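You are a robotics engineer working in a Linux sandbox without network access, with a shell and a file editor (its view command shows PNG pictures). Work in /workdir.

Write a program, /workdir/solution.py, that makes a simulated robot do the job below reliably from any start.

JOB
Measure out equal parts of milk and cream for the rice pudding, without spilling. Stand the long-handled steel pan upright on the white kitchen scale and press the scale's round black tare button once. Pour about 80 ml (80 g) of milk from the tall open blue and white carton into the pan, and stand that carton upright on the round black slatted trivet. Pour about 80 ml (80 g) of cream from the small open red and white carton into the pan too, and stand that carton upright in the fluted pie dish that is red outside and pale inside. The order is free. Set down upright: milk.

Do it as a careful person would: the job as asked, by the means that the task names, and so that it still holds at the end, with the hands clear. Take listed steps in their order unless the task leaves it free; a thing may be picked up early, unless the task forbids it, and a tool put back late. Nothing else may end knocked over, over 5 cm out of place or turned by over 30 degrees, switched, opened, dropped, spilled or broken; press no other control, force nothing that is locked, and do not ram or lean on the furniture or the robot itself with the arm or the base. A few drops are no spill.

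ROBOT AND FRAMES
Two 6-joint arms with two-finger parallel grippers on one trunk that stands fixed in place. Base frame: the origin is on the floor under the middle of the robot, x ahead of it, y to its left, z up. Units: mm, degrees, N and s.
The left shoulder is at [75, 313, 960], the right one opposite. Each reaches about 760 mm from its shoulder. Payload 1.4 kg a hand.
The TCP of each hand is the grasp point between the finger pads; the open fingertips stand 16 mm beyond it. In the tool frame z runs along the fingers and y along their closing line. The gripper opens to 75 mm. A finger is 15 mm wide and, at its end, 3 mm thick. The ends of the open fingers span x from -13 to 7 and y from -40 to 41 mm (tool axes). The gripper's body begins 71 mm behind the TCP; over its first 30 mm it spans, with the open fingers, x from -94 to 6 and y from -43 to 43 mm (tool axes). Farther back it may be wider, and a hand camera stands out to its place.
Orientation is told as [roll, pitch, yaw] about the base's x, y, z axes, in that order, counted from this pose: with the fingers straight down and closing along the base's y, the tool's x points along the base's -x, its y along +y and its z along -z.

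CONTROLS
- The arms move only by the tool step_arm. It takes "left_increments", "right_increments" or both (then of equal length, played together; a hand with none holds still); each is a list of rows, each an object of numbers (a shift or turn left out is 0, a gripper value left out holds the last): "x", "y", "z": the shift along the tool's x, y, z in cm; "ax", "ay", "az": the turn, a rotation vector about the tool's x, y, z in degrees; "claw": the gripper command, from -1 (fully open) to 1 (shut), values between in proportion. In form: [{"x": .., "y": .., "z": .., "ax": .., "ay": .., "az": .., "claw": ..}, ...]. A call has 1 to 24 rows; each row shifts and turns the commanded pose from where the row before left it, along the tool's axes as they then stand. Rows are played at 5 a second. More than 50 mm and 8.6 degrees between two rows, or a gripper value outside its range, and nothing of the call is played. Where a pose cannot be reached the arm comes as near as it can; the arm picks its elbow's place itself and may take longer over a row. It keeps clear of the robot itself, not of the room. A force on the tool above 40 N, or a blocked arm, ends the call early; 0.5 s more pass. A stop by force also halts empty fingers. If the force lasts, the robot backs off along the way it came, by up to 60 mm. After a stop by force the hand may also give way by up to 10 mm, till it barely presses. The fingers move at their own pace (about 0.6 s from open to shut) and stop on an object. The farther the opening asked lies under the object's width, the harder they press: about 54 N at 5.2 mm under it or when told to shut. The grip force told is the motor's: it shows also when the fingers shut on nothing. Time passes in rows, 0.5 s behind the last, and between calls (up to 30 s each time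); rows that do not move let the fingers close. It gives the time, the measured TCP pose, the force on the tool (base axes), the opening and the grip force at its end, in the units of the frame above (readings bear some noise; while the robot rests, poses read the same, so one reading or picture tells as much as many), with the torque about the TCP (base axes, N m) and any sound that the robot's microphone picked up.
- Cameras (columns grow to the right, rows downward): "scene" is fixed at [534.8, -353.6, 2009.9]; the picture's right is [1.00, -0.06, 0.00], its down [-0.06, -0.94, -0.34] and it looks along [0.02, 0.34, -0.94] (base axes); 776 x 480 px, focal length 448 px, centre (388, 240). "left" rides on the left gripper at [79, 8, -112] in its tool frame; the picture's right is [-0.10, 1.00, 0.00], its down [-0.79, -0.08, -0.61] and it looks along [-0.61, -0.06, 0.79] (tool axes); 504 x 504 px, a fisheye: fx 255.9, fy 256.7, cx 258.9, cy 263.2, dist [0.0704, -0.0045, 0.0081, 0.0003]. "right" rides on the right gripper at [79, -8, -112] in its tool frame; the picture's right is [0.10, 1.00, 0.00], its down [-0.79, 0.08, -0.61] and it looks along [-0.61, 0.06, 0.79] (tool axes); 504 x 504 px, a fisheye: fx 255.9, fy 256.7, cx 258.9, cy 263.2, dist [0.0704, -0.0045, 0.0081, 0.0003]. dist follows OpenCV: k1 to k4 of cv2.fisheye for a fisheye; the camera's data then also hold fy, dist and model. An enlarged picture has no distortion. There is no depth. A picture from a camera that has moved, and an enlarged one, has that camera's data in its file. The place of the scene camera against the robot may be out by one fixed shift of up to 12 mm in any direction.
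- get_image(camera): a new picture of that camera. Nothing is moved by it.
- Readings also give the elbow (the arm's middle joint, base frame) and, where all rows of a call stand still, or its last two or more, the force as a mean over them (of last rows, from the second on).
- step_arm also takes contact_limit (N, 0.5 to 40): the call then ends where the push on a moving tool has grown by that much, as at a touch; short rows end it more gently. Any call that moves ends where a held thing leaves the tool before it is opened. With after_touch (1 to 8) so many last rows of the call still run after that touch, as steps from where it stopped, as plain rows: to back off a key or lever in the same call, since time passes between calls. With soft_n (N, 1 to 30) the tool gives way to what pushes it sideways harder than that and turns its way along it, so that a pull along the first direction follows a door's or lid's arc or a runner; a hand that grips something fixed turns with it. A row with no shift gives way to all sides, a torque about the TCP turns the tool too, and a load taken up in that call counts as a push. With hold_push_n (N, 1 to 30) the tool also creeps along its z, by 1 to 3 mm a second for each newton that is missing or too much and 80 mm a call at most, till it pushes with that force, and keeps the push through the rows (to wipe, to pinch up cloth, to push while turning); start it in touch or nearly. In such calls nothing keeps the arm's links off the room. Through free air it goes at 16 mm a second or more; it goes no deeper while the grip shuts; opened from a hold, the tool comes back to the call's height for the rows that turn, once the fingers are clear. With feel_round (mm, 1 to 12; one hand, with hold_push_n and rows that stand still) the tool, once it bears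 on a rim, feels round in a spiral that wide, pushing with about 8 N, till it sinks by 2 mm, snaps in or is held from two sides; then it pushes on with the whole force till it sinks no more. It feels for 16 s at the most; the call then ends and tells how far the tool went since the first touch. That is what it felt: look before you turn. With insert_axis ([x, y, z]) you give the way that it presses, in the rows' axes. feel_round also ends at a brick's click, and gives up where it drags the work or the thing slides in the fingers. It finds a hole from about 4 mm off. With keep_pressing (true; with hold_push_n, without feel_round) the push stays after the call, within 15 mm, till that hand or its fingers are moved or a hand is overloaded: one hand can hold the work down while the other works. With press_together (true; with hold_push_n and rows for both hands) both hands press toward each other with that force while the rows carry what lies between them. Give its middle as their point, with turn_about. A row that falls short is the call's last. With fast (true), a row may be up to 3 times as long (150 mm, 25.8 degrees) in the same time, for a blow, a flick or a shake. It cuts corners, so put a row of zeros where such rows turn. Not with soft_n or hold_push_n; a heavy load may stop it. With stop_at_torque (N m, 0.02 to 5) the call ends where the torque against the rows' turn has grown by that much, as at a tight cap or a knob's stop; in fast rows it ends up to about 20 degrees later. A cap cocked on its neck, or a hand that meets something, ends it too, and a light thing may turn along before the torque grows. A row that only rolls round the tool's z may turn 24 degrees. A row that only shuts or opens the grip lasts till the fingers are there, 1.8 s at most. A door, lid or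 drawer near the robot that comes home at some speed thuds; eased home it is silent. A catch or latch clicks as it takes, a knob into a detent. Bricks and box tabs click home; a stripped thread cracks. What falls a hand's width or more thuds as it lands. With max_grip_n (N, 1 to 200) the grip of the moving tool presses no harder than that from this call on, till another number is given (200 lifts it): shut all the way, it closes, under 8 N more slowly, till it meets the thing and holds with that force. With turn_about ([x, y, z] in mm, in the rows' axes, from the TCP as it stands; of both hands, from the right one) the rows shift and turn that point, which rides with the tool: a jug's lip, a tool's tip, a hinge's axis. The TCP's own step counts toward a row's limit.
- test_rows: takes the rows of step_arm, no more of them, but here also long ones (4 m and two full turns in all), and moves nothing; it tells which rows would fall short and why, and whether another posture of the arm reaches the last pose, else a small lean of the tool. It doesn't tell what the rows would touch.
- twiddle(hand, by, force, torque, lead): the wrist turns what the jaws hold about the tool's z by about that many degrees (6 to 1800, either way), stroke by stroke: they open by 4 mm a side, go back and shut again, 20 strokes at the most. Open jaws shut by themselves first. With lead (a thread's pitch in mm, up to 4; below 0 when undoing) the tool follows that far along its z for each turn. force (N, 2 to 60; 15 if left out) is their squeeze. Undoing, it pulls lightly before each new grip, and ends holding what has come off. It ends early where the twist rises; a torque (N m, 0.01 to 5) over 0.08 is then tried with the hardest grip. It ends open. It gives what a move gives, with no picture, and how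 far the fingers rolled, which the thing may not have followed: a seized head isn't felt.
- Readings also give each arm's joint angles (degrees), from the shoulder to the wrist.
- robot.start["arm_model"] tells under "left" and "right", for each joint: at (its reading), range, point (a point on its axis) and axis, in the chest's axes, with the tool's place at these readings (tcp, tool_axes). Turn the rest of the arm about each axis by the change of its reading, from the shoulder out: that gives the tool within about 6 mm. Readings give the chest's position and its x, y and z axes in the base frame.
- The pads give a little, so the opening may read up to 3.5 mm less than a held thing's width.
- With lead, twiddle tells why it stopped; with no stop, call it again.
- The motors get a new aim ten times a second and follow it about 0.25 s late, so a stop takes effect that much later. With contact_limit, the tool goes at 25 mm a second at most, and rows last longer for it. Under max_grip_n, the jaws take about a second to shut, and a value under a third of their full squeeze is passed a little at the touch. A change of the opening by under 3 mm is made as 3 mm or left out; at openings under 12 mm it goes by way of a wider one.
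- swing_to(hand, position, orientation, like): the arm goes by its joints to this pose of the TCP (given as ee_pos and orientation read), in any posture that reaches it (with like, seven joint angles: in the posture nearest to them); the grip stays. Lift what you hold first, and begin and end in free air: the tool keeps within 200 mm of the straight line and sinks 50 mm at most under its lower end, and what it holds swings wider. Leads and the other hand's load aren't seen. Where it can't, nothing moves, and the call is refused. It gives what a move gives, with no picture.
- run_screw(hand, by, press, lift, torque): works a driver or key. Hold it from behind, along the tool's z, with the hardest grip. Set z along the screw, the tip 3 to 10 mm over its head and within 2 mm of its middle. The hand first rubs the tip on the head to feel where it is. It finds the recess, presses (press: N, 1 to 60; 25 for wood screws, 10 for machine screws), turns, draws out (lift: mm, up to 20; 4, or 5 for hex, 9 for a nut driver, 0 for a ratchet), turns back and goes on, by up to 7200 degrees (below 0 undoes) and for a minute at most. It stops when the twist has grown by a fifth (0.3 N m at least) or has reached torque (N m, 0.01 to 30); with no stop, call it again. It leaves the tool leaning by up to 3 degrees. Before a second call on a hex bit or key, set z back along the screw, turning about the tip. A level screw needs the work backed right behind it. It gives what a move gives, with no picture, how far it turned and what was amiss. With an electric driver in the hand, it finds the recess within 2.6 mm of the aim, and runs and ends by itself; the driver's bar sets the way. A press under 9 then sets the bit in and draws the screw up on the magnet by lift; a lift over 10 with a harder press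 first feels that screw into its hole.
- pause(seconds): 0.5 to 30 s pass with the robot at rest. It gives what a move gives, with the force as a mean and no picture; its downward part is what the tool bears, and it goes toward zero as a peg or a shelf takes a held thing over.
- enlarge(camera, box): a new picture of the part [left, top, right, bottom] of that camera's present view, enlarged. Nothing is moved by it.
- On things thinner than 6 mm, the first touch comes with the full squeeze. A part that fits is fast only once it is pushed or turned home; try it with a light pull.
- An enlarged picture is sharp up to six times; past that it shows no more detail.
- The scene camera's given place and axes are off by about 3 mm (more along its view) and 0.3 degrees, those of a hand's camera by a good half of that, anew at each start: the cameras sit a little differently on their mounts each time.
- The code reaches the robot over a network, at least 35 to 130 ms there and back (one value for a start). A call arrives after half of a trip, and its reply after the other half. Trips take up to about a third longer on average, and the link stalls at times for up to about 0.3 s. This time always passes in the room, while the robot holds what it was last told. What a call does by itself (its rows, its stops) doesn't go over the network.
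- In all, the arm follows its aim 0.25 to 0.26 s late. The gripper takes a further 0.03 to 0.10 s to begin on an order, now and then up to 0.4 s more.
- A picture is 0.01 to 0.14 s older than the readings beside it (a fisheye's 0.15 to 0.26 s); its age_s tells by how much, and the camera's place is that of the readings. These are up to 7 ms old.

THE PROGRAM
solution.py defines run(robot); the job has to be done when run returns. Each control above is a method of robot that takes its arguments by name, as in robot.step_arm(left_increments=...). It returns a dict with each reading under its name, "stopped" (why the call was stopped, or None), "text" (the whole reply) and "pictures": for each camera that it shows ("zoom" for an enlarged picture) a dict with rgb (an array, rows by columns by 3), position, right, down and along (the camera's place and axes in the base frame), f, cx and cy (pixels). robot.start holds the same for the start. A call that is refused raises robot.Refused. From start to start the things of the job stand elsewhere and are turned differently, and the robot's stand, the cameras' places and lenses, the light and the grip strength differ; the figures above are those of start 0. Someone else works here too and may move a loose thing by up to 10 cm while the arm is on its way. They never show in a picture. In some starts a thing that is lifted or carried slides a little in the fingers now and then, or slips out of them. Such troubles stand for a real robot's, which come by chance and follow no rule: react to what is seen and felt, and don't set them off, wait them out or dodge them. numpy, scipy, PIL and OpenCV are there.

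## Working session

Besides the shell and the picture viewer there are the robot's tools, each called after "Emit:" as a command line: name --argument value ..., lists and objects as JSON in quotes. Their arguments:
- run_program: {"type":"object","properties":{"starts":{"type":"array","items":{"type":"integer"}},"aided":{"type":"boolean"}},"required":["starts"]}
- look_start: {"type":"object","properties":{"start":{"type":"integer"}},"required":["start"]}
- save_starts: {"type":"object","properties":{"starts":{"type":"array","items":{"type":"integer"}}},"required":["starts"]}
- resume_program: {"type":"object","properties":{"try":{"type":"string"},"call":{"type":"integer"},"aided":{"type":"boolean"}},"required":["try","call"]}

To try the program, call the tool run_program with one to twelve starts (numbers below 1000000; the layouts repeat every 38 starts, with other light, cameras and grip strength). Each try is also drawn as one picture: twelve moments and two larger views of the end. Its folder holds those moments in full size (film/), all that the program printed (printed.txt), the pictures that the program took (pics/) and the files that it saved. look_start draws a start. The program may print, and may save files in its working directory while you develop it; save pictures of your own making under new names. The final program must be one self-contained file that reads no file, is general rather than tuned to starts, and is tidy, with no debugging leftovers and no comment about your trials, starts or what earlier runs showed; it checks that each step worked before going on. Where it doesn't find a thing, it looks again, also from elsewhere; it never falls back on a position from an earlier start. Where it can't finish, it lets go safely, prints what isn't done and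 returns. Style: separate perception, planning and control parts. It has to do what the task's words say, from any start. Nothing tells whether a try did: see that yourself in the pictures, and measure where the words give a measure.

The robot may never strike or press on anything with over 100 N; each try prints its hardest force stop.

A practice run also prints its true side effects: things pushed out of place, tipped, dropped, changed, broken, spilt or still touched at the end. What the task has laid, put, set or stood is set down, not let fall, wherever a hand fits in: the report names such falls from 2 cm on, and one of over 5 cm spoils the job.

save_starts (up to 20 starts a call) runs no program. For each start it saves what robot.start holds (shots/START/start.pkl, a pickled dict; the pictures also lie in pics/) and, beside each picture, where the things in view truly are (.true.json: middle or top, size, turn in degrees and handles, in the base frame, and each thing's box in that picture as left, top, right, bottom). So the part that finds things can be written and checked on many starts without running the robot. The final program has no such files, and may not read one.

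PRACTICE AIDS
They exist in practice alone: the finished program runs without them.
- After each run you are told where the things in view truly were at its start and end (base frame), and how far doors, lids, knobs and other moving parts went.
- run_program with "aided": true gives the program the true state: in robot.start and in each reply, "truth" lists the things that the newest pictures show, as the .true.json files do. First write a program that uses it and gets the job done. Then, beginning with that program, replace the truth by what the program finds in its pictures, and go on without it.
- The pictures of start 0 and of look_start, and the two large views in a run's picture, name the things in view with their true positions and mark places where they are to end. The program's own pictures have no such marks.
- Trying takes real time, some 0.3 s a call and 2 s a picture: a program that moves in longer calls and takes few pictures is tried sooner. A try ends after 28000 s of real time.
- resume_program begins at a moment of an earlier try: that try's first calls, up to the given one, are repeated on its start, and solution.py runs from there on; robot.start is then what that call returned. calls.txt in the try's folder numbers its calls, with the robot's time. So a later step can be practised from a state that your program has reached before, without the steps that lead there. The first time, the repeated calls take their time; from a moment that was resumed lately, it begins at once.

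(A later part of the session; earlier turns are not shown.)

Emit:
run_program --starts '[0,7,16,27,30,2,5,6,8,10,11,12]' --aided true

```text
start 0: the program ran to its end; ended at 3 s after 1 calls; force stops 0; side effects: none; picture: runs/018_start0/film.png
truly, at the start (base frame, mm): milk pan middle [488.0, 326.0, 949.0], turned 90.0 degrees; kitchen scale pan top [588.0, -20.0, 918.0], turned -90.0 degrees; kitchen scale tare button middle [484.0, -75.0, 919.0], slid to -0.0 (shut 0.0, open 2.0); milk carton middle [633.0, 146.0, 1016.0], turned -35.0 degrees; trivet middle [616.0, 330.0, 909.0], turned -90.0 degrees; heavy cream carton middle [537.0, -383.0, 966.0], turned 95.0 degrees; pie dish middle [739.0, -264.0, 922.0], turned -93.0 degrees; lid middle [450.0, 650.0, 905.0], turned -90.0 degrees; lid middle [450.0, 750.0, 905.0], turned -90.0 degrees; dish cupboard drawer middle [596.0, -276.0, 779.0], slid to -0.0 (shut 0.0, open 465.0); salt shaker middle [666.0, 606.0, 935.0], turned -90.0 degrees; cinnamon sugar jar middle [694.0, 470.0, 981.0], turned -90.0 degrees; kitchen scale middle [570.0, -20.0, 909.0], turned -90.0 degrees; left pantry cupboard door middle [401.0, 648.0, 510.0], turned to 0.0 degrees (shut 0.0, open 108.0); slow cooker dial middle [703.0, 350.0, 943.0], turned to 0.0 degrees (shut 0.0, open 180.0); mixing bowl middle [711.0, 726.0, 974.0], turned -90.0 degrees
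truly, at the end (base frame, mm): milk pan middle [488.0, 326.0, 949.0], turned 90.0 degrees; kitchen scale pan top [588.0, -20.0, 918.0], turned -90.0 degrees; kitchen scale tare button middle [484.0, -75.0, 919.0], slid to -0.0 (shut 0.0, open 2.0); milk carton middle [633.0, 146.0, 1016.0], turned -35.0 degrees; trivet middle [616.0, 330.0, 909.0], turned -90.0 degrees; heavy cream carton middle [537.0, -383.0, 966.0], turned 95.0 degrees; pie dish middle [739.0, -264.0, 922.0], turned -93.0 degrees; lid middle [450.0, 650.0, 905.0], turned -90.0 degrees; lid middle [450.0, 750.0, 905.0], turned -90.0 degrees; salt shaker middle [666.0, 606.0, 935.0], turned -90.0 degrees; cinnamon sugar jar middle [694.0, 470.0, 981.0], turned -90.0 degrees; dish cupboard drawer middle [596.0, -276.0, 779.0], slid to -0.0 (shut 0.0, open 465.0); mesh strainer middle [670.0, 759.0, 1018.0], turned -38.0 degrees; kitchen scale middle [570.0, -20.0, 909.0], turned -90.0 degrees; mixing bowl middle [711.0, 726.0, 974.0], turned -90.0 degrees; slow cooker dial middle [703.0, 350.0, 943.0], turned to 0.0 degrees (shut 0.0, open 180.0)
truly, parts that move: kitchen scale tare button slides from 0 (shut) to 2 (open) mm: -0 at the start, -0 to -0 on the way, -0 at the end; dish cupboard drawer slides from 0 (shut) to 465 (open) mm: -0 at the start, -0 to -0 on the way, -0 at the end; left pantry cupboard door turns from 0 (shut) to 108 (open) degrees: 0 at the start, 0 to 0 on the way, 0 at the end; slow cooker dial turns from 0 (shut) to 180 (open) degrees: 0 at the start, 0 to 0 on the way, 0 at the end
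Stopped: a move was stopped: it is out of reach.
Not done: the pan is not on the scale; the milk is not on the trivet; the cream is not on the dish; the scale is not tared; 0 g of milk are measured out, not 80 g; 0 g of cream are measured out, not 80 g.

start 7: the program ran to its end; ended at 3 s after 1 calls; force stops 0; side effects: none; picture: runs/018_start7/film.png
truly, at the start (base frame, mm): milk pan middle [532.0, 365.0, 949.0], turned 88.0 degrees; kitchen scale pan top [688.0, -20.0, 918.0], turned -90.0 degrees; kitchen scale tare button middle [584.0, -75.0, 919.0], slid to -0.0 (shut 0.0, open 2.0); milk carton middle [628.0, 127.0, 1016.0], turned -157.0 degrees; trivet middle [715.0, 330.0, 909.0], turned -90.0 degrees; heavy cream carton middle [525.0, -182.0, 966.0], turned -172.0 degrees; pie dish middle [740.0, -309.0, 922.0], turned -87.0 degrees; lid middle [550.0, 650.0, 905.0], turned -90.0 degrees; lid middle [550.0, 750.0, 905.0], turned -90.0 degrees; dish cupboard drawer middle [696.0, -276.0, 779.0], slid to -0.0 (shut 0.0, open 465.0); kitchen scale middle [670.0, -20.0, 909.0], turned -90.0 degrees; left pantry cupboard door middle [501.0, 648.0, 510.0], turned to 0.0 degrees (shut 0.0, open 108.0)
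truly, at the end (base frame, mm): milk pan middle [532.0, 365.0, 949.0], turned 88.0 degrees; kitchen scale pan top [688.0, -20.0, 918.0], turned -90.0 degrees; kitchen scale tare button middle [584.0, -75.0, 919.0], slid to -0.0 (shut 0.0, open 2.0); milk carton middle [628.0, 127.0, 1016.0], turned -157.0 degrees; trivet middle [715.0, 330.0, 909.0], turned -90.0 degrees; heavy cream carton middle [525.0, -182.0, 966.0], turned -172.0 degrees; pie dish middle [740.0, -309.0, 922.0], turned -87.0 degrees; lid middle [550.0, 650.0, 905.0], turned -90.0 degrees; lid middle [550.0, 750.0, 905.0], turned -90.0 degrees; dish cupboard drawer middle [696.0, -276.0, 779.0], slid to -0.0 (shut 0.0, open 465.0); kitchen scale middle [670.0, -20.0, 909.0], turned -90.0 degrees
truly, parts that move: kitchen scale tare button slides from 0 (shut) to 2 (open) mm: -0 at the start, -0 to -0 on the way, -0 at the end; dish cupboard drawer slides from 0 (shut) to 465 (open) mm: -0 at the start, -0 to -0 on the way, -0 at the end; left pantry cupboard door turns from 0 (shut) to 108 (open) degrees: 0 at the start, 0 to 0 on the way, 0 at the end
Stopped: a move was stopped: it is out of reach.
Not done: the pan is not on the scale; the milk is not on the trivet; the cream is not on the dish; the scale is not tared; 0 g of milk are measured out, not 80 g; 0 g of cream are measured out, not 80 g.

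start 16: the program ran to its end; ended at 3 s after 1 calls; force stops 0; side effects: none; picture: runs/018_start16/film.png
truly, at the start (base frame, mm): milk pan middle [483.0, 375.0, 949.0], turned 90.0 degrees; kitchen scale pan top [588.0, 30.0, 918.0], turned -90.0 degrees; kitchen scale tare button middle [484.0, -25.0, 919.0], slid to -0.0 (shut 0.0, open 2.0); milk carton middle [629.0, 226.0, 1016.0], turned 71.0 degrees; trivet middle [615.0, 380.0, 909.0], turned -90.0 degrees; heavy cream carton middle [420.0, -229.0, 966.0], turned 163.0 degrees; pie dish middle [671.0, -202.0, 922.0], turned 3.0 degrees; lid middle [450.0, 700.0, 905.0], turned -90.0 degrees; lid middle [450.0, 800.0, 905.0], turned -90.0 degrees; dish cupboard drawer middle [596.0, -226.0, 779.0], slid to -0.0 (shut 0.0, open 465.0); salt shaker middle [666.0, 656.0, 935.0], turned -90.0 degrees; left pantry cupboard door middle [401.0, 698.0, 510.0], turned to 0.0 degrees (shut 0.0, open 108.0); cinnamon sugar jar middle [694.0, 520.0, 981.0], turned -90.0 degrees
truly, at the end (base frame, mm): milk pan middle [483.0, 375.0, 949.0], turned 90.0 degrees; kitchen scale pan top [588.0, 30.0, 918.0], turned -90.0 degrees; kitchen scale tare button middle [484.0, -25.0, 919.0], slid to -0.0 (shut 0.0, open 2.0); milk carton middle [629.0, 226.0, 1016.0], turned 71.0 degrees; trivet middle [615.0, 380.0, 909.0], turned -90.0 degrees; heavy cream carton middle [420.0, -229.0, 966.0], turned 163.0 degrees; pie dish middle [671.0, -202.0, 922.0], turned 3.0 degrees; lid middle [450.0, 700.0, 905.0], turned -90.0 degrees; lid middle [450.0, 800.0, 905.0], turned -90.0 degrees; salt shaker middle [666.0, 656.0, 935.0], turned -90.0 degrees; cinnamon sugar jar middle [694.0,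 520.0, 981.0], turned -90.0 degrees; dish cupboard drawer middle [596.0, -226.0, 779.0], slid to -0.0 (shut 0.0, open 465.0)
truly, parts that move: kitchen scale tare button slides from 0 (shut) to 2 (open) mm: -0 at the start, -0 to -0 on the way, -0 at the end; dish cupboard drawer slides from 0 (shut) to 465 (open) mm: -0 at the start, -0 to -0 on the way, -0 at the end; left pantry cupboard door turns from 0 (shut) to 108 (open) degrees: 0 at the start, 0 to 0 on the way, 0 at the end
Stopped: a move was stopped: it is out of reach.
Not done: the pan is not on the scale; the milk is not on the trivet; the cream is not on the dish; the scale is not tared; 0 g of milk are measured out, not 80 g; 0 g of cream are measured out, not 80 g.

start 27: the program ran to its end; ended at 566 s after 542 calls; force stops 0; side effects: none; picture: runs/018_start27/film.png
truly, at the start (base frame, mm): milk pan middle [362.0, 325.0, 949.0], turned 90.0 degrees; kitchen scale pan top [538.0, -20.0, 918.0], turned -90.0 degrees; kitchen scale tare button middle [434.0, -75.0, 919.0], slid to -0.0 (shut 0.0, open 2.0); milk carton middle [499.0, 179.0, 1016.0], turned -171.0 degrees; trivet middle [565.0, 330.0, 909.0], turned -90.0 degrees; heavy cream carton middle [413.0, -225.0, 966.0], turned -26.0 degrees; pie dish middle [637.0, -312.0, 922.0], turned 0.0 degrees; slow cooker dial middle [653.0, 350.0, 943.0], turned to 0.0 degrees (shut 0.0, open 180.0); cinnamon sugar jar middle [644.0, 470.0, 981.0], turned -90.0 degrees; lid middle [400.0, 650.0, 905.0], turned -90.0 degrees; kitchen scale middle [520.0, -20.0, 909.0], turned -90.0 degrees; dish cupboard drawer middle [546.0, -276.0, 779.0], slid to -0.0 (shut 0.0, open 465.0); salt shaker middle [616.0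, 606.0, 935.0], turned -90.0 degrees
truly, at the end (base frame, mm): milk pan middle [611.0, -23.0, 967.0], turned -1.0 degrees; kitchen scale pan top [538.0, -20.0, 918.0], turned -90.0 degrees; kitchen scale tare button middle [434.0, -75.0, 919.0], slid to -0.0 (shut 0.0, open 2.0); milk carton middle [573.0, 338.0, 1034.0], turned 148.0 degrees; trivet middle [565.0, 330.0, 909.0], turned -90.0 degrees; heavy cream carton middle [607.0, -298.0, 973.0], turned -27.0 degrees; pie dish middle [637.0, -312.0, 922.0], turned 0.0 degrees; kitchen scale middle [520.0, -20.0, 909.0], turned -90.0 degrees; slow cooker dial middle [653.0, 350.0, 943.0], turned to 0.0 degrees (shut 0.0, open 180.0)
truly, parts that move: kitchen scale tare button slides from 0 (shut) to 2 (open) mm: -0 at the start, -0 to 2 on the way, -0 at the end; slow cooker dial turns from 0 (shut) to 180 (open) degrees: 0 at the start, 0 to 0 on the way, 0 at the end; dish cupboard drawer slides from 0 (shut) to 465 (open) mm: -0 at the start, -0 to -0 on the way, -0 at the end; right pantry cupboard door turns from 0 (shut) to 108 (open) degrees: 0 at the start, 0 to 0 on the way, 0 at the end
Done: 81 g of milk and 80 g of cream are in the pan.

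start 30: the program ran to its end; ended at 3 s after 1 calls; force stops 0; side effects: none; picture: runs/018_start30/film.png
truly, at the start (base frame, mm): milk pan middle [583.0, 325.0, 949.0], turned 90.0 degrees; kitchen scale pan top [688.0, -20.0, 918.0], turned -90.0 degrees; kitchen scale tare button middle [584.0, -75.0, 919.0], slid to -0.0 (shut 0.0, open 2.0); milk carton middle [706.0, 186.0, 1016.0], turned 86.0 degrees; trivet middle [715.0, 330.0, 909.0], turned -90.0 degrees; heavy cream carton middle [519.0, -202.0, 966.0], turned 52.0 degrees; pie dish middle [792.0, -293.0, 922.0], turned 17.0 degrees; lid middle [550.0, 750.0, 905.0], turned -90.0 degrees; dish cupboard drawer middle [696.0, -276.0, 779.0], slid to -0.0 (shut 0.0, open 465.0); kitchen scale middle [670.0, -20.0, 909.0], turned -90.0 degrees; left pantry cupboard door middle [501.0, 648.0, 510.0], turned to 0.0 degrees (shut 0.0, open 108.0)
truly, at the end (base frame, mm): milk pan middle [583.0, 325.0, 949.0], turned 90.0 degrees; kitchen scale pan top [688.0, -20.0, 918.0], turned -90.0 degrees; kitchen scale tare button middle [584.0, -75.0, 919.0], slid to -0.0 (shut 0.0, open 2.0); milk carton middle [706.0, 186.0, 1016.0], turned 86.0 degrees; trivet middle [715.0, 330.0, 909.0], turned -90.0 degrees; heavy cream carton middle [519.0, -202.0, 966.0], turned 52.0 degrees; pie dish middle [792.0, -293.0, 922.0], turned 17.0 degrees; lid middle [550.0, 750.0, 905.0], turned -90.0 degrees; dish cupboard drawer middle [696.0, -276.0, 779.0], slid to -0.0 (shut 0.0, open 465.0); kitchen scale middle [670.0, -20.0, 909.0], turned -90.0 degrees
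truly, parts that move: kitchen scale tare button slides from 0 (shut) to 2 (open) mm: -0 at the start, -0 to -0 on the way, -0 at the end; dish cupboard drawer slides from 0 (shut) to 465 (open) mm: -0 at the start, -0 to -0 on the way, -0 at the end; left pantry cupboard door turns from 0 (shut) to 108 (open) degrees: 0 at the start, 0 to 0 on the way, 0 at the end
Stopped: a move was stopped: it is out of reach.
Not done: the pan is not on the scale; the milk is not on the trivet; the cream is not on the dish; the scale is not tared; 0 g of milk are measured out, not 80 g; 0 g of cream are measured out, not 80 g.

start 2: the program ran to its end; ended at 3 s after 1 calls; force stops 0; side effects: none; picture: runs/018_start2/film.png
truly, at the start (base frame, mm): milk pan middle [483.0, 325.0, 949.0], turned 90.0 degrees; kitchen scale pan top [588.0, -20.0, 918.0], turned -90.0 degrees; kitchen scale tare button middle [484.0, -75.0, 919.0], slid to -0.0 (shut 0.0, open 2.0); milk carton middle [625.0, 149.0, 1016.0], turned 65.0 degrees; trivet middle [615.0, 330.0, 909.0], turned -90.0 degrees; heavy cream carton middle [487.0, -363.0, 966.0], turned -158.0 degrees; pie dish middle [717.0, -275.0, 922.0], turned 97.0 degrees; lid middle [450.0, 750.0, 905.0], turned -90.0 degrees; dish cupboard drawer middle [596.0, -276.0, 779.0], slid to -0.0 (shut 0.0, open 465.0); salt shaker middle [666.0, 606.0, 935.0], turned -90.0 degrees; kitchen scale middle [570.0, -20.0, 909.0], turned -90.0 degrees; cinnamon sugar jar middle [694.0, 470.0, 981.0], turned -90.0 degrees; left pantry cupboard door middle [401.0, 648.0, 510.0], turned to 0.0 degrees (shut 0.0, open 108.0); slow cooker dial middle [703.0, 350.0, 943.0], turned to 0.0 degrees (shut 0.0, open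 180.0); mixing bowl middle [711.0, 726.0, 974.0], turned -90.0 degrees; mesh strainer middle [670.0, 759.0, 1018.0], turned -38.0 degrees
truly, at the end (base frame, mm): milk pan middle [483.0, 325.0, 949.0], turned 90.0 degrees; kitchen scale tare button middle [484.0, -75.0, 919.0], slid to -0.0 (shut 0.0, open 2.0); milk carton middle [625.0, 149.0, 1016.0], turned 65.0 degrees; trivet middle [615.0, 330.0, 909.0], turned -90.0 degrees; heavy cream carton middle [487.0, -363.0, 966.0], turned -158.0 degrees; pie dish middle [717.0, -275.0, 922.0], turned 97.0 degrees; lid middle [450.0, 750.0, 905.0], turned -90.0 degrees; salt shaker middle [666.0, 606.0, 935.0], turned -90.0 degrees; dish cupboard drawer middle [596.0, -276.0, 779.0], slid to -0.0 (shut 0.0, open 465.0); cinnamon sugar jar middle [694.0, 470.0, 981.0], turned -90.0 degrees; kitchen scale middle [570.0, -20.0, 909.0], turned -90.0 degrees; mesh strainer middle [670.0, 759.0, 1018.0], turned -38.0 degrees; mixing bowl middle [711.0, 726.0, 974.0], turned -90.0 degrees; slow cooker dial middle [703.0, 350.0, 943.0], turned to 0.0 degrees (shut 0.0, open 180.0)
truly, parts that move: kitchen scale tare button slides from 0 (shut) to 2 (open) mm: -0 at the start, -0 to -0 on the way, -0 at the end; dish cupboard drawer slides from 0 (shut) to 465 (open) mm: -0 at the start, -0 to -0 on the way, -0 at the end; left pantry cupboard door turns from 0 (shut) to 108 (open) degrees: 0 at the start, 0 to 0 on the way, 0 at the end; slow cooker dial turns from 0 (shut) to 180 (open) degrees: 0 at the start, 0 to 0 on the way, 0 at the end
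Stopped: a move was stopped: it is out of reach.
Not done: the pan is not on the scale; the milk is not on the trivet; the cream is not on the dish; the scale is not tared; 0 g of milk are measured out, not 80 g; 0 g of cream are measured out, not 80 g.

start 5: the program ran to its end; ended at 3 s after 1 calls; force stops 0; side effects: none; picture: runs/018_start5/film.png
truly, at the start (base frame, mm): milk pan middle [483.0, 325.0, 949.0], turned 90.0 degrees; kitchen scale pan top [588.0, -20.0, 918.0], turned -90.0 degrees; kitchen scale tare button middle [484.0, -75.0, 919.0], slid to -0.0 (shut 0.0, open 2.0); milk carton middle [558.0, 122.0, 1016.0], turned 12.0 degrees; trivet middle [615.0, 330.0, 909.0], turned -90.0 degrees; heavy cream carton middle [449.0, -188.0, 966.0], turned 74.0 degrees; pie dish middle [740.0, -297.0, 922.0], turned 104.0 degrees; lid middle [450.0, 750.0, 905.0], turned -90.0 degrees; dish cupboard drawer middle [596.0, -276.0, 779.0], slid to -0.0 (shut 0.0, open 465.0); salt shaker middle [666.0, 606.0, 935.0], turned -90.0 degrees; kitchen scale middle [570.0, -20.0, 909.0], turned -90.0 degrees; left pantry cupboard door middle [401.0, 648.0, 510.0], turned to 0.0 degrees (shut 0.0, open 108.0); cinnamon sugar jar middle [694.0, 470.0, 981.0], turned -90.0 degrees; mixing bowl middle [711.0, 726.0, 974.0], turned -90.0 degrees; mesh strainer middle [670.0, 759.0, 1018.0], turned -38.0 degrees; slow cooker dial middle [703.0, 350.0, 943.0], turned to 0.0 degrees (shut 0.0, open 180.0)
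truly, at the end (base frame, mm): milk pan middle [483.0, 325.0, 949.0], turned 90.0 degrees; kitchen scale tare button middle [484.0, -75.0, 919.0], slid to -0.0 (shut 0.0, open 2.0); milk carton middle [558.0, 122.0, 1016.0], turned 12.0 degrees; trivet middle [615.0, 330.0, 909.0], turned -90.0 degrees; heavy cream carton middle [449.0, -188.0, 966.0], turned 74.0 degrees; pie dish middle [740.0, -297.0, 922.0], turned 104.0 degrees; lid middle [450.0, 750.0, 905.0], turned -90.0 degrees; salt shaker middle [666.0, 606.0, 935.0], turned -90.0 degrees; dish cupboard drawer middle [596.0, -276.0, 779.0], slid to -0.0 (shut 0.0, open 465.0); cinnamon sugar jar middle [694.0, 470.0, 981.0], turned -90.0 degrees; kitchen scale middle [570.0, -20.0, 909.0], turned -90.0 degrees; mesh strainer middle [670.0, 759.0, 1018.0], turned -38.0 degrees; mixing bowl middle [711.0, 726.0, 974.0], turned -90.0 degrees; slow cooker dial middle [703.0, 350.0, 943.0], turned to 0.0 degrees (shut 0.0, open 180.0)
truly, parts that move: kitchen scale tare button slides from 0 (shut) to 2 (open) mm: -0 at the start, -0 to -0 on the way, -0 at the end; dish cupboard drawer slides from 0 (shut) to 465 (open) mm: -0 at the start, -0 to -0 on the way, -0 at the end; left pantry cupboard door turns from 0 (shut) to 108 (open) degrees: 0 at the start, 0 to 0 on the way, 0 at the end; slow cooker dial turns from 0 (shut) to 180 (open) degrees: 0 at the start, 0 to 0 on the way, 0 at the end
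Stopped: a move was stopped: it is out of reach.
Not done: the pan is not on the scale; the milk is not on the trivet; the cream is not on the dish; the scale is not tared; 0 g of milk are measured out, not 80 g; 0 g of cream are measured out, not 80 g.

start 6: the program ran to its end; ended at 3 s after 1 calls; force stops 0; side effects: none; picture: runs/018_start6/film.png
truly, at the start (base frame, mm): milk pan middle [483.0, 325.0, 949.0], turned 90.0 degrees; kitchen scale pan top [588.0, -20.0, 918.0], turned -90.0 degrees; kitchen scale tare button middle [484.0, -75.0, 919.0], slid to -0.0 (shut 0.0, open 2.0); milk carton middle [624.0, 149.0, 1016.0], turned 174.0 degrees; trivet middle [615.0, 330.0, 909.0], turned -90.0 degrees; heavy cream carton middle [508.0, -231.0, 966.0], turned 3.0 degrees; pie dish middle [710.0, -282.0, 922.0], turned -165.0 degrees; lid middle [450.0, 750.0, 905.0], turned -90.0 degrees; dish cupboard drawer middle [596.0, -276.0, 779.0], slid to -0.0 (shut 0.0, open 465.0); salt shaker middle [666.0, 606.0, 935.0], turned -90.0 degrees; kitchen scale middle [570.0, -20.0, 909.0], turned -90.0 degrees; left pantry cupboard door middle [401.0, 648.0, 510.0], turned to 0.0 degrees (shut 0.0, open 108.0); cinnamon sugar jar middle [694.0, 470.0, 981.0], turned -90.0 degrees; mixing bowl middle [711.0, 726.0, 974.0], turned -90.0 degrees; slow cooker dial middle [703.0, 350.0, 943.0], turned to 0.0 degrees (shut 0.0, open 180.0); mesh strainer middle [670.0, 759.0, 1018.0], turned -38.0 degrees
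truly, at the end (base frame, mm): milk pan middle [483.0, 325.0, 949.0], turned 90.0 degrees; kitchen scale pan top [588.0, -20.0, 918.0], turned -90.0 degrees; milk carton middle [624.0, 149.0, 1016.0], turned 174.0 degrees; trivet middle [615.0, 330.0, 909.0], turned -90.0 degrees; heavy cream carton middle [508.0, -231.0, 966.0], turned 3.0 degrees; pie dish middle [710.0, -282.0, 922.0], turned -165.0 degrees; lid middle [450.0, 750.0, 905.0], turned -90.0 degrees; salt shaker middle [666.0, 606.0, 935.0], turned -90.0 degrees; dish cupboard drawer middle [596.0, -276.0, 779.0], slid to -0.0 (shut 0.0, open 465.0); cinnamon sugar jar middle [694.0, 470.0, 981.0], turned -90.0 degrees; kitchen scale middle [570.0, -20.0, 909.0], turned -90.0 degrees; mesh strainer middle [670.0, 759.0, 1018.0], turned -38.0 degrees; mixing bowl middle [711.0, 726.0, 974.0], turned -90.0 degrees; slow cooker dial middle [703.0, 350.0, 943.0], turned to 0.0 degrees (shut 0.0, open 180.0)
truly, parts that move: kitchen scale tare button slides from 0 (shut) to 2 (open) mm: -0 at the start, -0 to -0 on the way, -0 at the end; dish cupboard drawer slides from 0 (shut) to 465 (open) mm: -0 at the start, -0 to -0 on the way, -0 at the end; left pantry cupboard door turns from 0 (shut) to 108 (open) degrees: 0 at the start, 0 to 0 on the way, 0 at the end; slow cooker dial turns from 0 (shut) to 180 (open) degrees: 0 at the start, 0 to 0 on the way, 0 at the end
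Stopped: a move was stopped: it is out of reach.
Not done: the pan is not on the scale; the milk is not on the trivet; the cream is not on the dish; the scale is not tared; 0 g of milk are measured out, not 80 g; 0 g of cream are measured out, not 80 g.

start 8: the program ran to its end; ended at 3 s after 1 calls; force stops 0; side effects: none; picture: runs/018_start8/film.png
truly, at the start (base frame, mm): milk pan middle [483.0, 325.0, 949.0], turned 90.0 degrees; kitchen scale pan top [588.0, -20.0, 918.0], turned -90.0 degrees; kitchen scale tare button middle [484.0, -75.0, 919.0], slid to -0.0 (shut 0.0, open 2.0); milk carton middle [655.0, 164.0, 1016.0], turned -89.0 degrees; trivet middle [615.0, 330.0, 909.0], turned -90.0 degrees; heavy cream carton middle [498.0, -328.0, 966.0], turned -159.0 degrees; pie dish middle [746.0, -300.0, 922.0], turned 84.0 degrees; lid middle [450.0, 650.0, 905.0], turned -90.0 degrees; lid middle [450.0, 750.0, 905.0], turned -90.0 degrees; dish cupboard drawer middle [596.0, -276.0, 779.0], slid to -0.0 (shut 0.0, open 465.0); salt shaker middle [666.0, 606.0, 935.0], turned -90.0 degrees; kitchen scale middle [570.0, -20.0, 909.0], turned -90.0 degrees; cinnamon sugar jar middle [694.0, 470.0, 981.0], turned -90.0 degrees; left pantry cupboard door middle [401.0, 648.0, 510.0], turned to 0.0 degrees (shut 0.0, open 108.0); slow cooker dial middle [703.0, 350.0, 943.0], turned to 0.0 degrees (shut 0.0, open 180.0); mixing bowl middle [711.0, 726.0, 974.0], turned -90.0 degrees
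truly, at the end (base frame, mm): milk pan middle [483.0, 325.0, 949.0], turned 90.0 degrees; kitchen scale tare button middle [484.0, -75.0, 919.0], slid to -0.0 (shut 0.0, open 2.0); milk carton middle [655.0, 164.0, 1016.0], turned -89.0 degrees; trivet middle [615.0, 330.0, 909.0], turned -90.0 degrees; heavy cream carton middle [498.0, -328.0, 966.0], turned -159.0 degrees; pie dish middle [746.0, -300.0, 922.0], turned 84.0 degrees; lid middle [450.0, 650.0, 905.0], turned -90.0 degrees; lid middle [450.0, 750.0, 905.0], turned -90.0 degrees; salt shaker middle [666.0, 606.0, 935.0], turned -90.0 degrees; dish cupboard drawer middle [596.0, -276.0, 779.0], slid to -0.0 (shut 0.0, open 465.0); cinnamon sugar jar middle [694.0, 470.0, 981.0], turned -90.0 degrees; kitchen scale middle [570.0, -20.0, 909.0], turned -90.0 degrees; mesh strainer middle [670.0, 759.0, 1018.0], turned -38.0 degrees; mixing bowl middle [711.0, 726.0, 974.0], turned -90.0 degrees; slow cooker dial middle [703.0, 350.0, 943.0], turned to 0.0 degrees (shut 0.0, open 180.0)
truly, parts that move: kitchen scale tare button slides from 0 (shut) to 2 (open) mm: -0 at the start, -0 to -0 on the way, -0 at the end; dish cupboard drawer slides from 0 (shut) to 465 (open) mm: -0 at the start, -0 to -0 on the way, -0 at the end; left pantry cupboard door turns from 0 (shut) to 108 (open) degrees: 0 at the start, 0 to 0 on the way, 0 at the end; slow cooker dial turns from 0 (shut) to 180 (open) degrees: 0 at the start, 0 to 0 on the way, 0 at the end
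Stopped: a move was stopped: it is out of reach.
Not done: the pan is not on the scale; the milk is not on the trivet; the cream is not on the dish; the scale is not tared; 0 g of milk are measured out, not 80 g; 0 g of cream are measured out, not 80 g.

start 10: the program ran to its end; ended at 3 s after 1 calls; force stops 0; side effects: none; picture: runs/018_start10/film.png
truly, at the start (base frame, mm): milk pan middle [483.0, 325.0, 949.0], turned 90.0 degrees; kitchen scale pan top [588.0, -20.0, 918.0], turned -90.0 degrees; kitchen scale tare button middle [484.0, -75.0, 919.0], slid to -0.0 (shut 0.0, open 2.0); milk carton middle [639.0, 130.0, 1016.0], turned -126.0 degrees; trivet middle [615.0, 330.0, 909.0], turned -90.0 degrees; heavy cream carton middle [489.0, -367.0, 966.0], turned -163.0 degrees; pie dish middle [694.0, -288.0, 922.0], turned -2.0 degrees; lid middle [450.0, 650.0, 905.0], turned -90.0 degrees; lid middle [450.0, 750.0, 905.0], turned -90.0 degrees; dish cupboard drawer middle [596.0, -276.0, 779.0], slid to -0.0 (shut 0.0, open 465.0); salt shaker middle [666.0, 606.0, 935.0], turned -90.0 degrees; kitchen scale middle [570.0, -20.0, 909.0], turned -90.0 degrees; cinnamon sugar jar middle [694.0, 470.0, 981.0], turned -90.0 degrees; left pantry cupboard door middle [401.0, 648.0, 510.0], turned to 0.0 degrees (shut 0.0, open 108.0); slow cooker dial middle [703.0, 350.0, 943.0], turned to 0.0 degrees (shut 0.0, open 180.0); mixing bowl middle [711.0, 726.0, 974.0], turned -90.0 degrees
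truly, at the end (base frame, mm): milk pan middle [483.0, 325.0, 949.0], turned 90.0 degrees; kitchen scale pan top [588.0, -20.0, 918.0], turned -90.0 degrees; milk carton middle [639.0, 130.0, 1016.0], turned -126.0 degrees; trivet middle [615.0, 330.0, 909.0], turned -90.0 degrees; heavy cream carton middle [489.0, -367.0, 966.0], turned -163.0 degrees; pie dish middle [694.0, -288.0, 922.0], turned -2.0 degrees; lid middle [450.0, 650.0, 905.0], turned -90.0 degrees; lid middle [450.0, 750.0, 905.0], turned -90.0 degrees; salt shaker middle [666.0, 606.0, 935.0], turned -90.0 degrees; dish cupboard drawer middle [596.0, -276.0, 779.0], slid to -0.0 (shut 0.0, open 465.0); cinnamon sugar jar middle [694.0, 470.0, 981.0], turned -90.0 degrees; kitchen scale middle [570.0, -20.0, 909.0], turned -90.0 degrees; mesh strainer middle [670.0, 759.0, 1018.0], turned -38.0 degrees; mixing bowl middle [711.0, 726.0, 974.0], turned -90.0 degrees; slow cooker dial middle [703.0, 350.0, 943.0], turned to 0.0 degrees (shut 0.0, open 180.0)
truly, parts that move: kitchen scale tare button slides from 0 (shut) to 2 (open) mm: -0 at the start, -0 to -0 on the way, -0 at the end; dish cupboard drawer slides from 0 (shut) to 465 (open) mm: -0 at the start, -0 to -0 on the way, -0 at the end; left pantry cupboard door turns from 0 (shut) to 108 (open) degrees: 0 at the start, 0 to 0 on the way, 0 at the end; slow cooker dial turns from 0 (shut) to 180 (open) degrees: 0 at the start, 0 to 0 on the way, 0 at the end
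Stopped: a move was stopped: it is out of reach.
Not done: the pan is not on the scale; the milk is not on the trivet; the cream is not on the dish; the scale is not tared; 0 g of milk are measured out, not 80 g; 0 g of cream are measured out, not 80 g.

start 11: the program ran to its end; ended at 498 s after 483 calls; force stops 0; side effects: none; picture: runs/018_start11/film.png
truly, at the start (base frame, mm): milk pan middle [483.0, 225.0, 949.0], turned 90.0 degrees; kitchen scale pan top [588.0, -120.0, 918.0], turned -90.0 degrees; kitchen scale tare button middle [484.0, -175.0, 919.0], slid to -0.0 (shut 0.0, open 2.0); milk carton middle [622.0, 78.0, 1016.0], turned -119.0 degrees; trivet middle [615.0, 230.0, 909.0], turned -90.0 degrees; heavy cream carton middle [464.0, -336.0, 966.0], turned 75.0 degrees; pie dish middle [737.0, -377.0, 922.0], turned -86.0 degrees; lid middle [450.0, 550.0, 905.0], turned -90.0 degrees; kitchen scale middle [570.0, -120.0, 909.0], turned -90.0 degrees; dish cupboard drawer middle [596.0, -376.0, 779.0], slid to -0.0 (shut 0.0, open 465.0); lid middle [450.0, 650.0, 905.0], turned -90.0 degrees; cinnamon sugar jar middle [694.0, 370.0, 981.0], turned -90.0 degrees; slow cooker dial middle [703.0, 250.0, 943.0], turned to 0.0 degrees (shut 0.0, open 180.0); salt shaker middle [666.0, 506.0, 935.0], turned -90.0 degrees; right pantry cupboard door middle [401.0, 98.0, 510.0], turned to 0.0 degrees (shut 0.0, open 108.0)
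truly, at the end (base frame, mm): milk pan middle [663.0, -120.0, 967.0], turned 3.0 degrees; kitchen scale tare button middle [484.0, -175.0, 919.0], slid to -0.0 (shut 0.0, open 2.0); milk carton middle [620.0, 238.0, 1034.0], turned -120.0 degrees; trivet middle [615.0, 230.0, 909.0], turned -90.0 degrees; heavy cream carton middle [723.0, -378.0, 973.0], turned 83.0 degrees; pie dish middle [737.0, -377.0, 922.0], turned -86.0 degrees; kitchen scale middle [570.0, -120.0, 909.0], turned -90.0 degrees; lid middle [450.0, 550.0, 905.0], turned -90.0 degrees
truly, parts that move: kitchen scale tare button slides from 0 (shut) to 2 (open) mm: -0 at the start, -0 to 2 on the way, -0 at the end; dish cupboard drawer slides from 0 (shut) to 465 (open) mm: -0 at the start, -0 to -0 on the way, -0 at the end; slow cooker dial turns from 0 (shut) to 180 (open) degrees: 0 at the start, 0 to 0 on the way, 0 at the end; right pantry cupboard door turns from 0 (shut) to 108 (open) degrees: 0 at the start, 0 to 0 on the way, 0 at the end
Done: 84 g of milk and 81 g of cream are in the pan.

start 12: the program ran to its end; ended at 3 s after 1 calls; force stops 0; side effects: none; picture: runs/018_start12/film.png
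truly, at the start (base frame, mm): milk pan middle [483.0, 325.0, 949.0], turned 90.0 degrees; kitchen scale pan top [588.0, -20.0, 918.0], turned -90.0 degrees; kitchen scale tare button middle [484.0, -75.0, 919.0], slid to -0.0 (shut 0.0, open 2.0); milk carton middle [618.0, 169.0, 1016.0], turned -155.0 degrees; trivet middle [615.0, 330.0, 909.0], turned -90.0 degrees; heavy cream carton middle [511.0, -262.0, 966.0], turned -68.0 degrees; pie dish middle [750.0, -289.0, 922.0], turned 179.0 degrees; lid middle [450.0, 750.0, 905.0], turned -90.0 degrees; dish cupboard drawer middle [596.0, -276.0, 779.0], slid to -0.0 (shut 0.0, open 465.0); salt shaker middle [666.0, 606.0, 935.0], turned -90.0 degrees; kitchen scale middle [570.0, -20.0, 909.0], turned -90.0 degrees; left pantry cupboard door middle [401.0, 648.0, 510.0], turned to 0.0 degrees (shut 0.0, open 108.0); cinnamon sugar jar middle [694.0, 470.0, 981.0], turned -90.0 degrees; slow cooker dial middle [703.0, 350.0, 943.0], turned to 0.0 degrees (shut 0.0, open 180.0); mixing bowl middle [711.0, 726.0, 974.0], turned -90.0 degrees; mesh strainer middle [670.0, 759.0, 1018.0], turned -38.0 degrees
truly, at the end (base frame, mm): milk pan middle [483.0, 325.0, 949.0], turned 90.0 degrees; kitchen scale pan top [588.0, -20.0, 918.0], turned -90.0 degrees; kitchen scale tare button middle [484.0, -75.0, 919.0], slid to -0.0 (shut 0.0, open 2.0); milk carton middle [618.0, 169.0, 1016.0], turned -155.0 degrees; trivet middle [615.0, 330.0, 909.0], turned -90.0 degrees; heavy cream carton middle [511.0, -262.0, 966.0], turned -68.0 degrees; pie dish middle [750.0, -289.0, 922.0], turned 179.0 degrees; lid middle [450.0, 750.0, 905.0], turned -90.0 degrees; salt shaker middle [666.0, 606.0, 935.0], turned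 -90.0 degrees; dish cupboard drawer middle [596.0, -276.0, 779.0], slid to -0.0 (shut 0.0, open 465.0); cinnamon sugar jar middle [694.0, 470.0, 981.0], turned -90.0 degrees; kitchen scale middle [570.0, -20.0, 909.0], turned -90.0 degrees; mesh strainer middle [670.0, 759.0, 1018.0], turned -38.0 degrees; mixing bowl middle [711.0, 726.0, 974.0], turned -90.0 degrees; slow cooker dial middle [703.0, 350.0, 943.0], turned to 0.0 degrees (shut 0.0, open 180.0)
truly, parts that move: kitchen scale tare button slides from 0 (shut) to 2 (open) mm: -0 at the start, -0 to -0 on the way, -0 at the end; dish cupboard drawer slides from 0 (shut) to 465 (open) mm: -0 at the start, -0 to -0 on the way, -0 at the end; left pantry cupboard door turns from 0 (shut) to 108 (open) degrees: 0 at the start, 0 to 0 on the way, 0 at the end; slow cooker dial turns from 0 (shut) to 180 (open) degrees: 0 at the start, 0 to 0 on the way, 0 at the end
Stopped: a move was stopped: it is out of reach.
Not done: the pan is not on the scale; the milk is not on the trivet; the cream is not on the dish; the scale is not tared; 0 g of milk are measured out, not 80 g; 0 g of cream are measured out, not 80 g.
```

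```bash
cd /workdir; cat runs/018_start0/log.txt | cut -c1-500; cat runs/018_start7/log.txt | cut -c1-500; head -c 1200 runs/018_start0/calls.txt; echo; grep -h TEXT runs/018_*/log.txt | cut -c1-330 | head -20
```

```text
  1   2.7 TEXT time: 2.7 / left_ee_pos: [341.2, 566.2, 1006.3] / left_orientation: [4.8, -5.6, 0.0] / left_wrist_force: [0.1, 1.3, -2.6] / left_ft_torque: [0.4, -0.57, -0.07] / left_finger_gap: 75.0 / left_grasp_force: 0.0 / left_joint angles: [-39.2, 27.7, 0.0, 63.4, 81.4, 90.2, -39.0] / left_elbow: [171.1, 390.0, 1194.1] / left h
  1   2.7 !!! Setback a move was stopped: it is out of reach
  1   2.7 LET_GO
  1   2.7 END cpu 0 {}
  1   2.6 TEXT time: 2.6 / left_ee_pos: [309.1, 558.4, 1004.5] / left_orientation: [0.6, 0.2, 0.3] / left_wrist_force: [-3.4, -3.4, -2.4] / left_ft_torque: [0.01, -0.02, 0.01] / left_finger_gap: 74.9 / left_grasp_force: 0.0 / left_joint angles: [-41.2, 27.7, 0.0, 64.5, 87.6, 90.6, -40.9] / left_elbow: [166.9, 394.0, 1194.1] / left 
  1   2.6 !!! Setback a move was stopped: it is out of reach
  1   2.6 LET_GO
  1   2.6 END cpu 0 {}
1 2.7 s step_arm

  1   2.7 TEXT time: 2.7 / left_ee_pos: [341.2, 566.2, 1006.3] / left_orientation: [4.8, -5.6, 0.0] / left_wrist_force: [0.1, 1.3, -2.6] / left_ft_torque: [0.4, -0.57, -0.07] / left_finger_gap: 75.0 / left_grasp_force: 0.0 / left_joint angles: [-39.2, 27.7, 0.0, 63.4, 81.4, 90.2, -39.0] / left_elbow: [171.1, 390.0, 1194.1] / lef
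  1   2.6 TEXT time: 2.6 / left_ee_pos: [322.6, 548.3, 1002.7] / left_orientation: [0.0, -0.5, 0.1] / left_wrist_force: [-3.2, -4.4, -2.6] / left_ft_torque: [0.02, -0.05, 0.03] / left_finger_gap: 75.0 / left_grasp_force: 0.1 / left_joint angles: [-39.1, 28.4, 0.0, 63.6, 87.5, 89.7, -39.0] / left_elbow: [172.9, 392.0, 1191.9] / l
  1   2.6 TEXT time: 2.6 / left_ee_pos: [313.6, 556.9, 1004.8] / left_orientation: [0.6, -0.1, 0.3] / left_wrist_force: [-5.9, -6.2, -4.4] / left_ft_torque: [0.02, -0.07, 0.01] / left_finger_gap: 75.1 / left_grasp_force: 0.1 / left_joint angles: [-40.7, 28.1, 0.0, 63.7, 87.7, 90.4, -40.5] / left_elbow: [169.8, 393.9, 1193.0] / l
  1   2.6 TEXT time: 2.6 / left_ee_pos: [286.9, 580.6, 1009.0] / left_orientation: [1.4, -0.8, 0.3] / left_wrist_force: [5.2, 5.6, 4.0] / left_ft_torque: [0.0, -0.01, 0.0] / left_finger_gap: 75.1 / left_grasp_force: 0.0 / left_joint angles: [-45.9, 26.4, 0.0, 65.2, 86.9, 90.4, -45.5] / left_elbow: [155.9, 398.1, 1197.1] / left h
  1   2.6 TEXT time: 2.6 / left_ee_pos: [317.1, 548.9, 1001.6] / left_orientation: [0.1, 0.5, 0.2] / left_wrist_force: [-3.7, -3.1, -2.6] / left_ft_torque: [-0.03, -0.01, 0.02] / left_finger_gap: 75.0 / left_grasp_force: 0.1 / left_joint angles: [-39.4, 28.2, 0.0, 64.4, 87.7, 90.4, -39.2] / left_elbow: [171.8, 391.8, 1193.0] / l
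  1   2.6 TEXT time: 2.6 / left_ee_pos: [311.1, 556.1, 1004.8] / left_orientation: [0.9, 0.0, 0.3] / left_wrist_force: [-2.5, -3.5, -1.4] / left_ft_torque: [0.05, 0.0, 0.0] / left_finger_gap: 75.0 / left_grasp_force: 0.1 / left_joint angles: [-40.7, 27.4, 0.0, 64.7, 87.3, 90.7, -40.4] / left_elbow: [167.1, 392.3, 1194.0] / left 
  1   2.6 TEXT time: 2.6 / left_ee_pos: [311.6, 557.1, 1000.1] / left_orientation: [-0.5, 0.0, 0.1] / left_wrist_force: [-1.7, -2.6, -3.0] / left_ft_torque: [0.01, 0.0, 0.03] / left_finger_gap: 74.9 / left_grasp_force: 0.1 / left_joint angles: [-41.2, 28.4, 0.0, 64.3, 87.6, 89.6, -41.1] / left_elbow: [170.2, 396.2, 1192.1] / lef
  1   2.6 TEXT time: 2.6 / left_ee_pos: [312.8, 555.6, 1001.3] / left_orientation: [-0.2, -0.1, 0.3] / left_wrist_force: [1.7, 1.2, -0.2] / left_ft_torque: [-0.05, 0.02, 0.02] / left_finger_gap: 74.9 / left_grasp_force: 0.1 / left_joint angles: [-40.9, 28.2, 0.0, 64.4, 87.5, 89.8, -40.6] / left_elbow: [169.2, 394.9, 1192.9] / le
  1   2.6 TEXT time: 2.6 / left_ee_pos: [309.1, 558.4, 1004.5] / left_orientation: [0.6, 0.2, 0.3] / left_wrist_force: [-3.4, -3.4, -2.4] / left_ft_torque: [0.01, -0.02, 0.01] / left_finger_gap: 74.9 / left_grasp_force: 0.0 / left_joint angles: [-41.2, 27.7, 0.0, 64.5, 87.6, 90.6, -40.9] / left_elbow: [166.9, 394.0, 1194.1] / le
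  1   2.6 TEXT time: 2.6 / left_ee_pos: [316.6, 550.5, 999.3] / left_orientation: [0.1, 0.5, 0.2] / left_wrist_force: [0.9, -0.7, -1.0] / left_ft_torque: [0.0, -0.03, 0.05] / left_finger_gap: 75.0 / left_grasp_force: 0.1 / left_joint angles: [-39.7, 28.2, 0.0, 64.9, 87.2, 90.4, -39.4] / left_elbow: [171.1, 392.0, 1193.0] / left 
```

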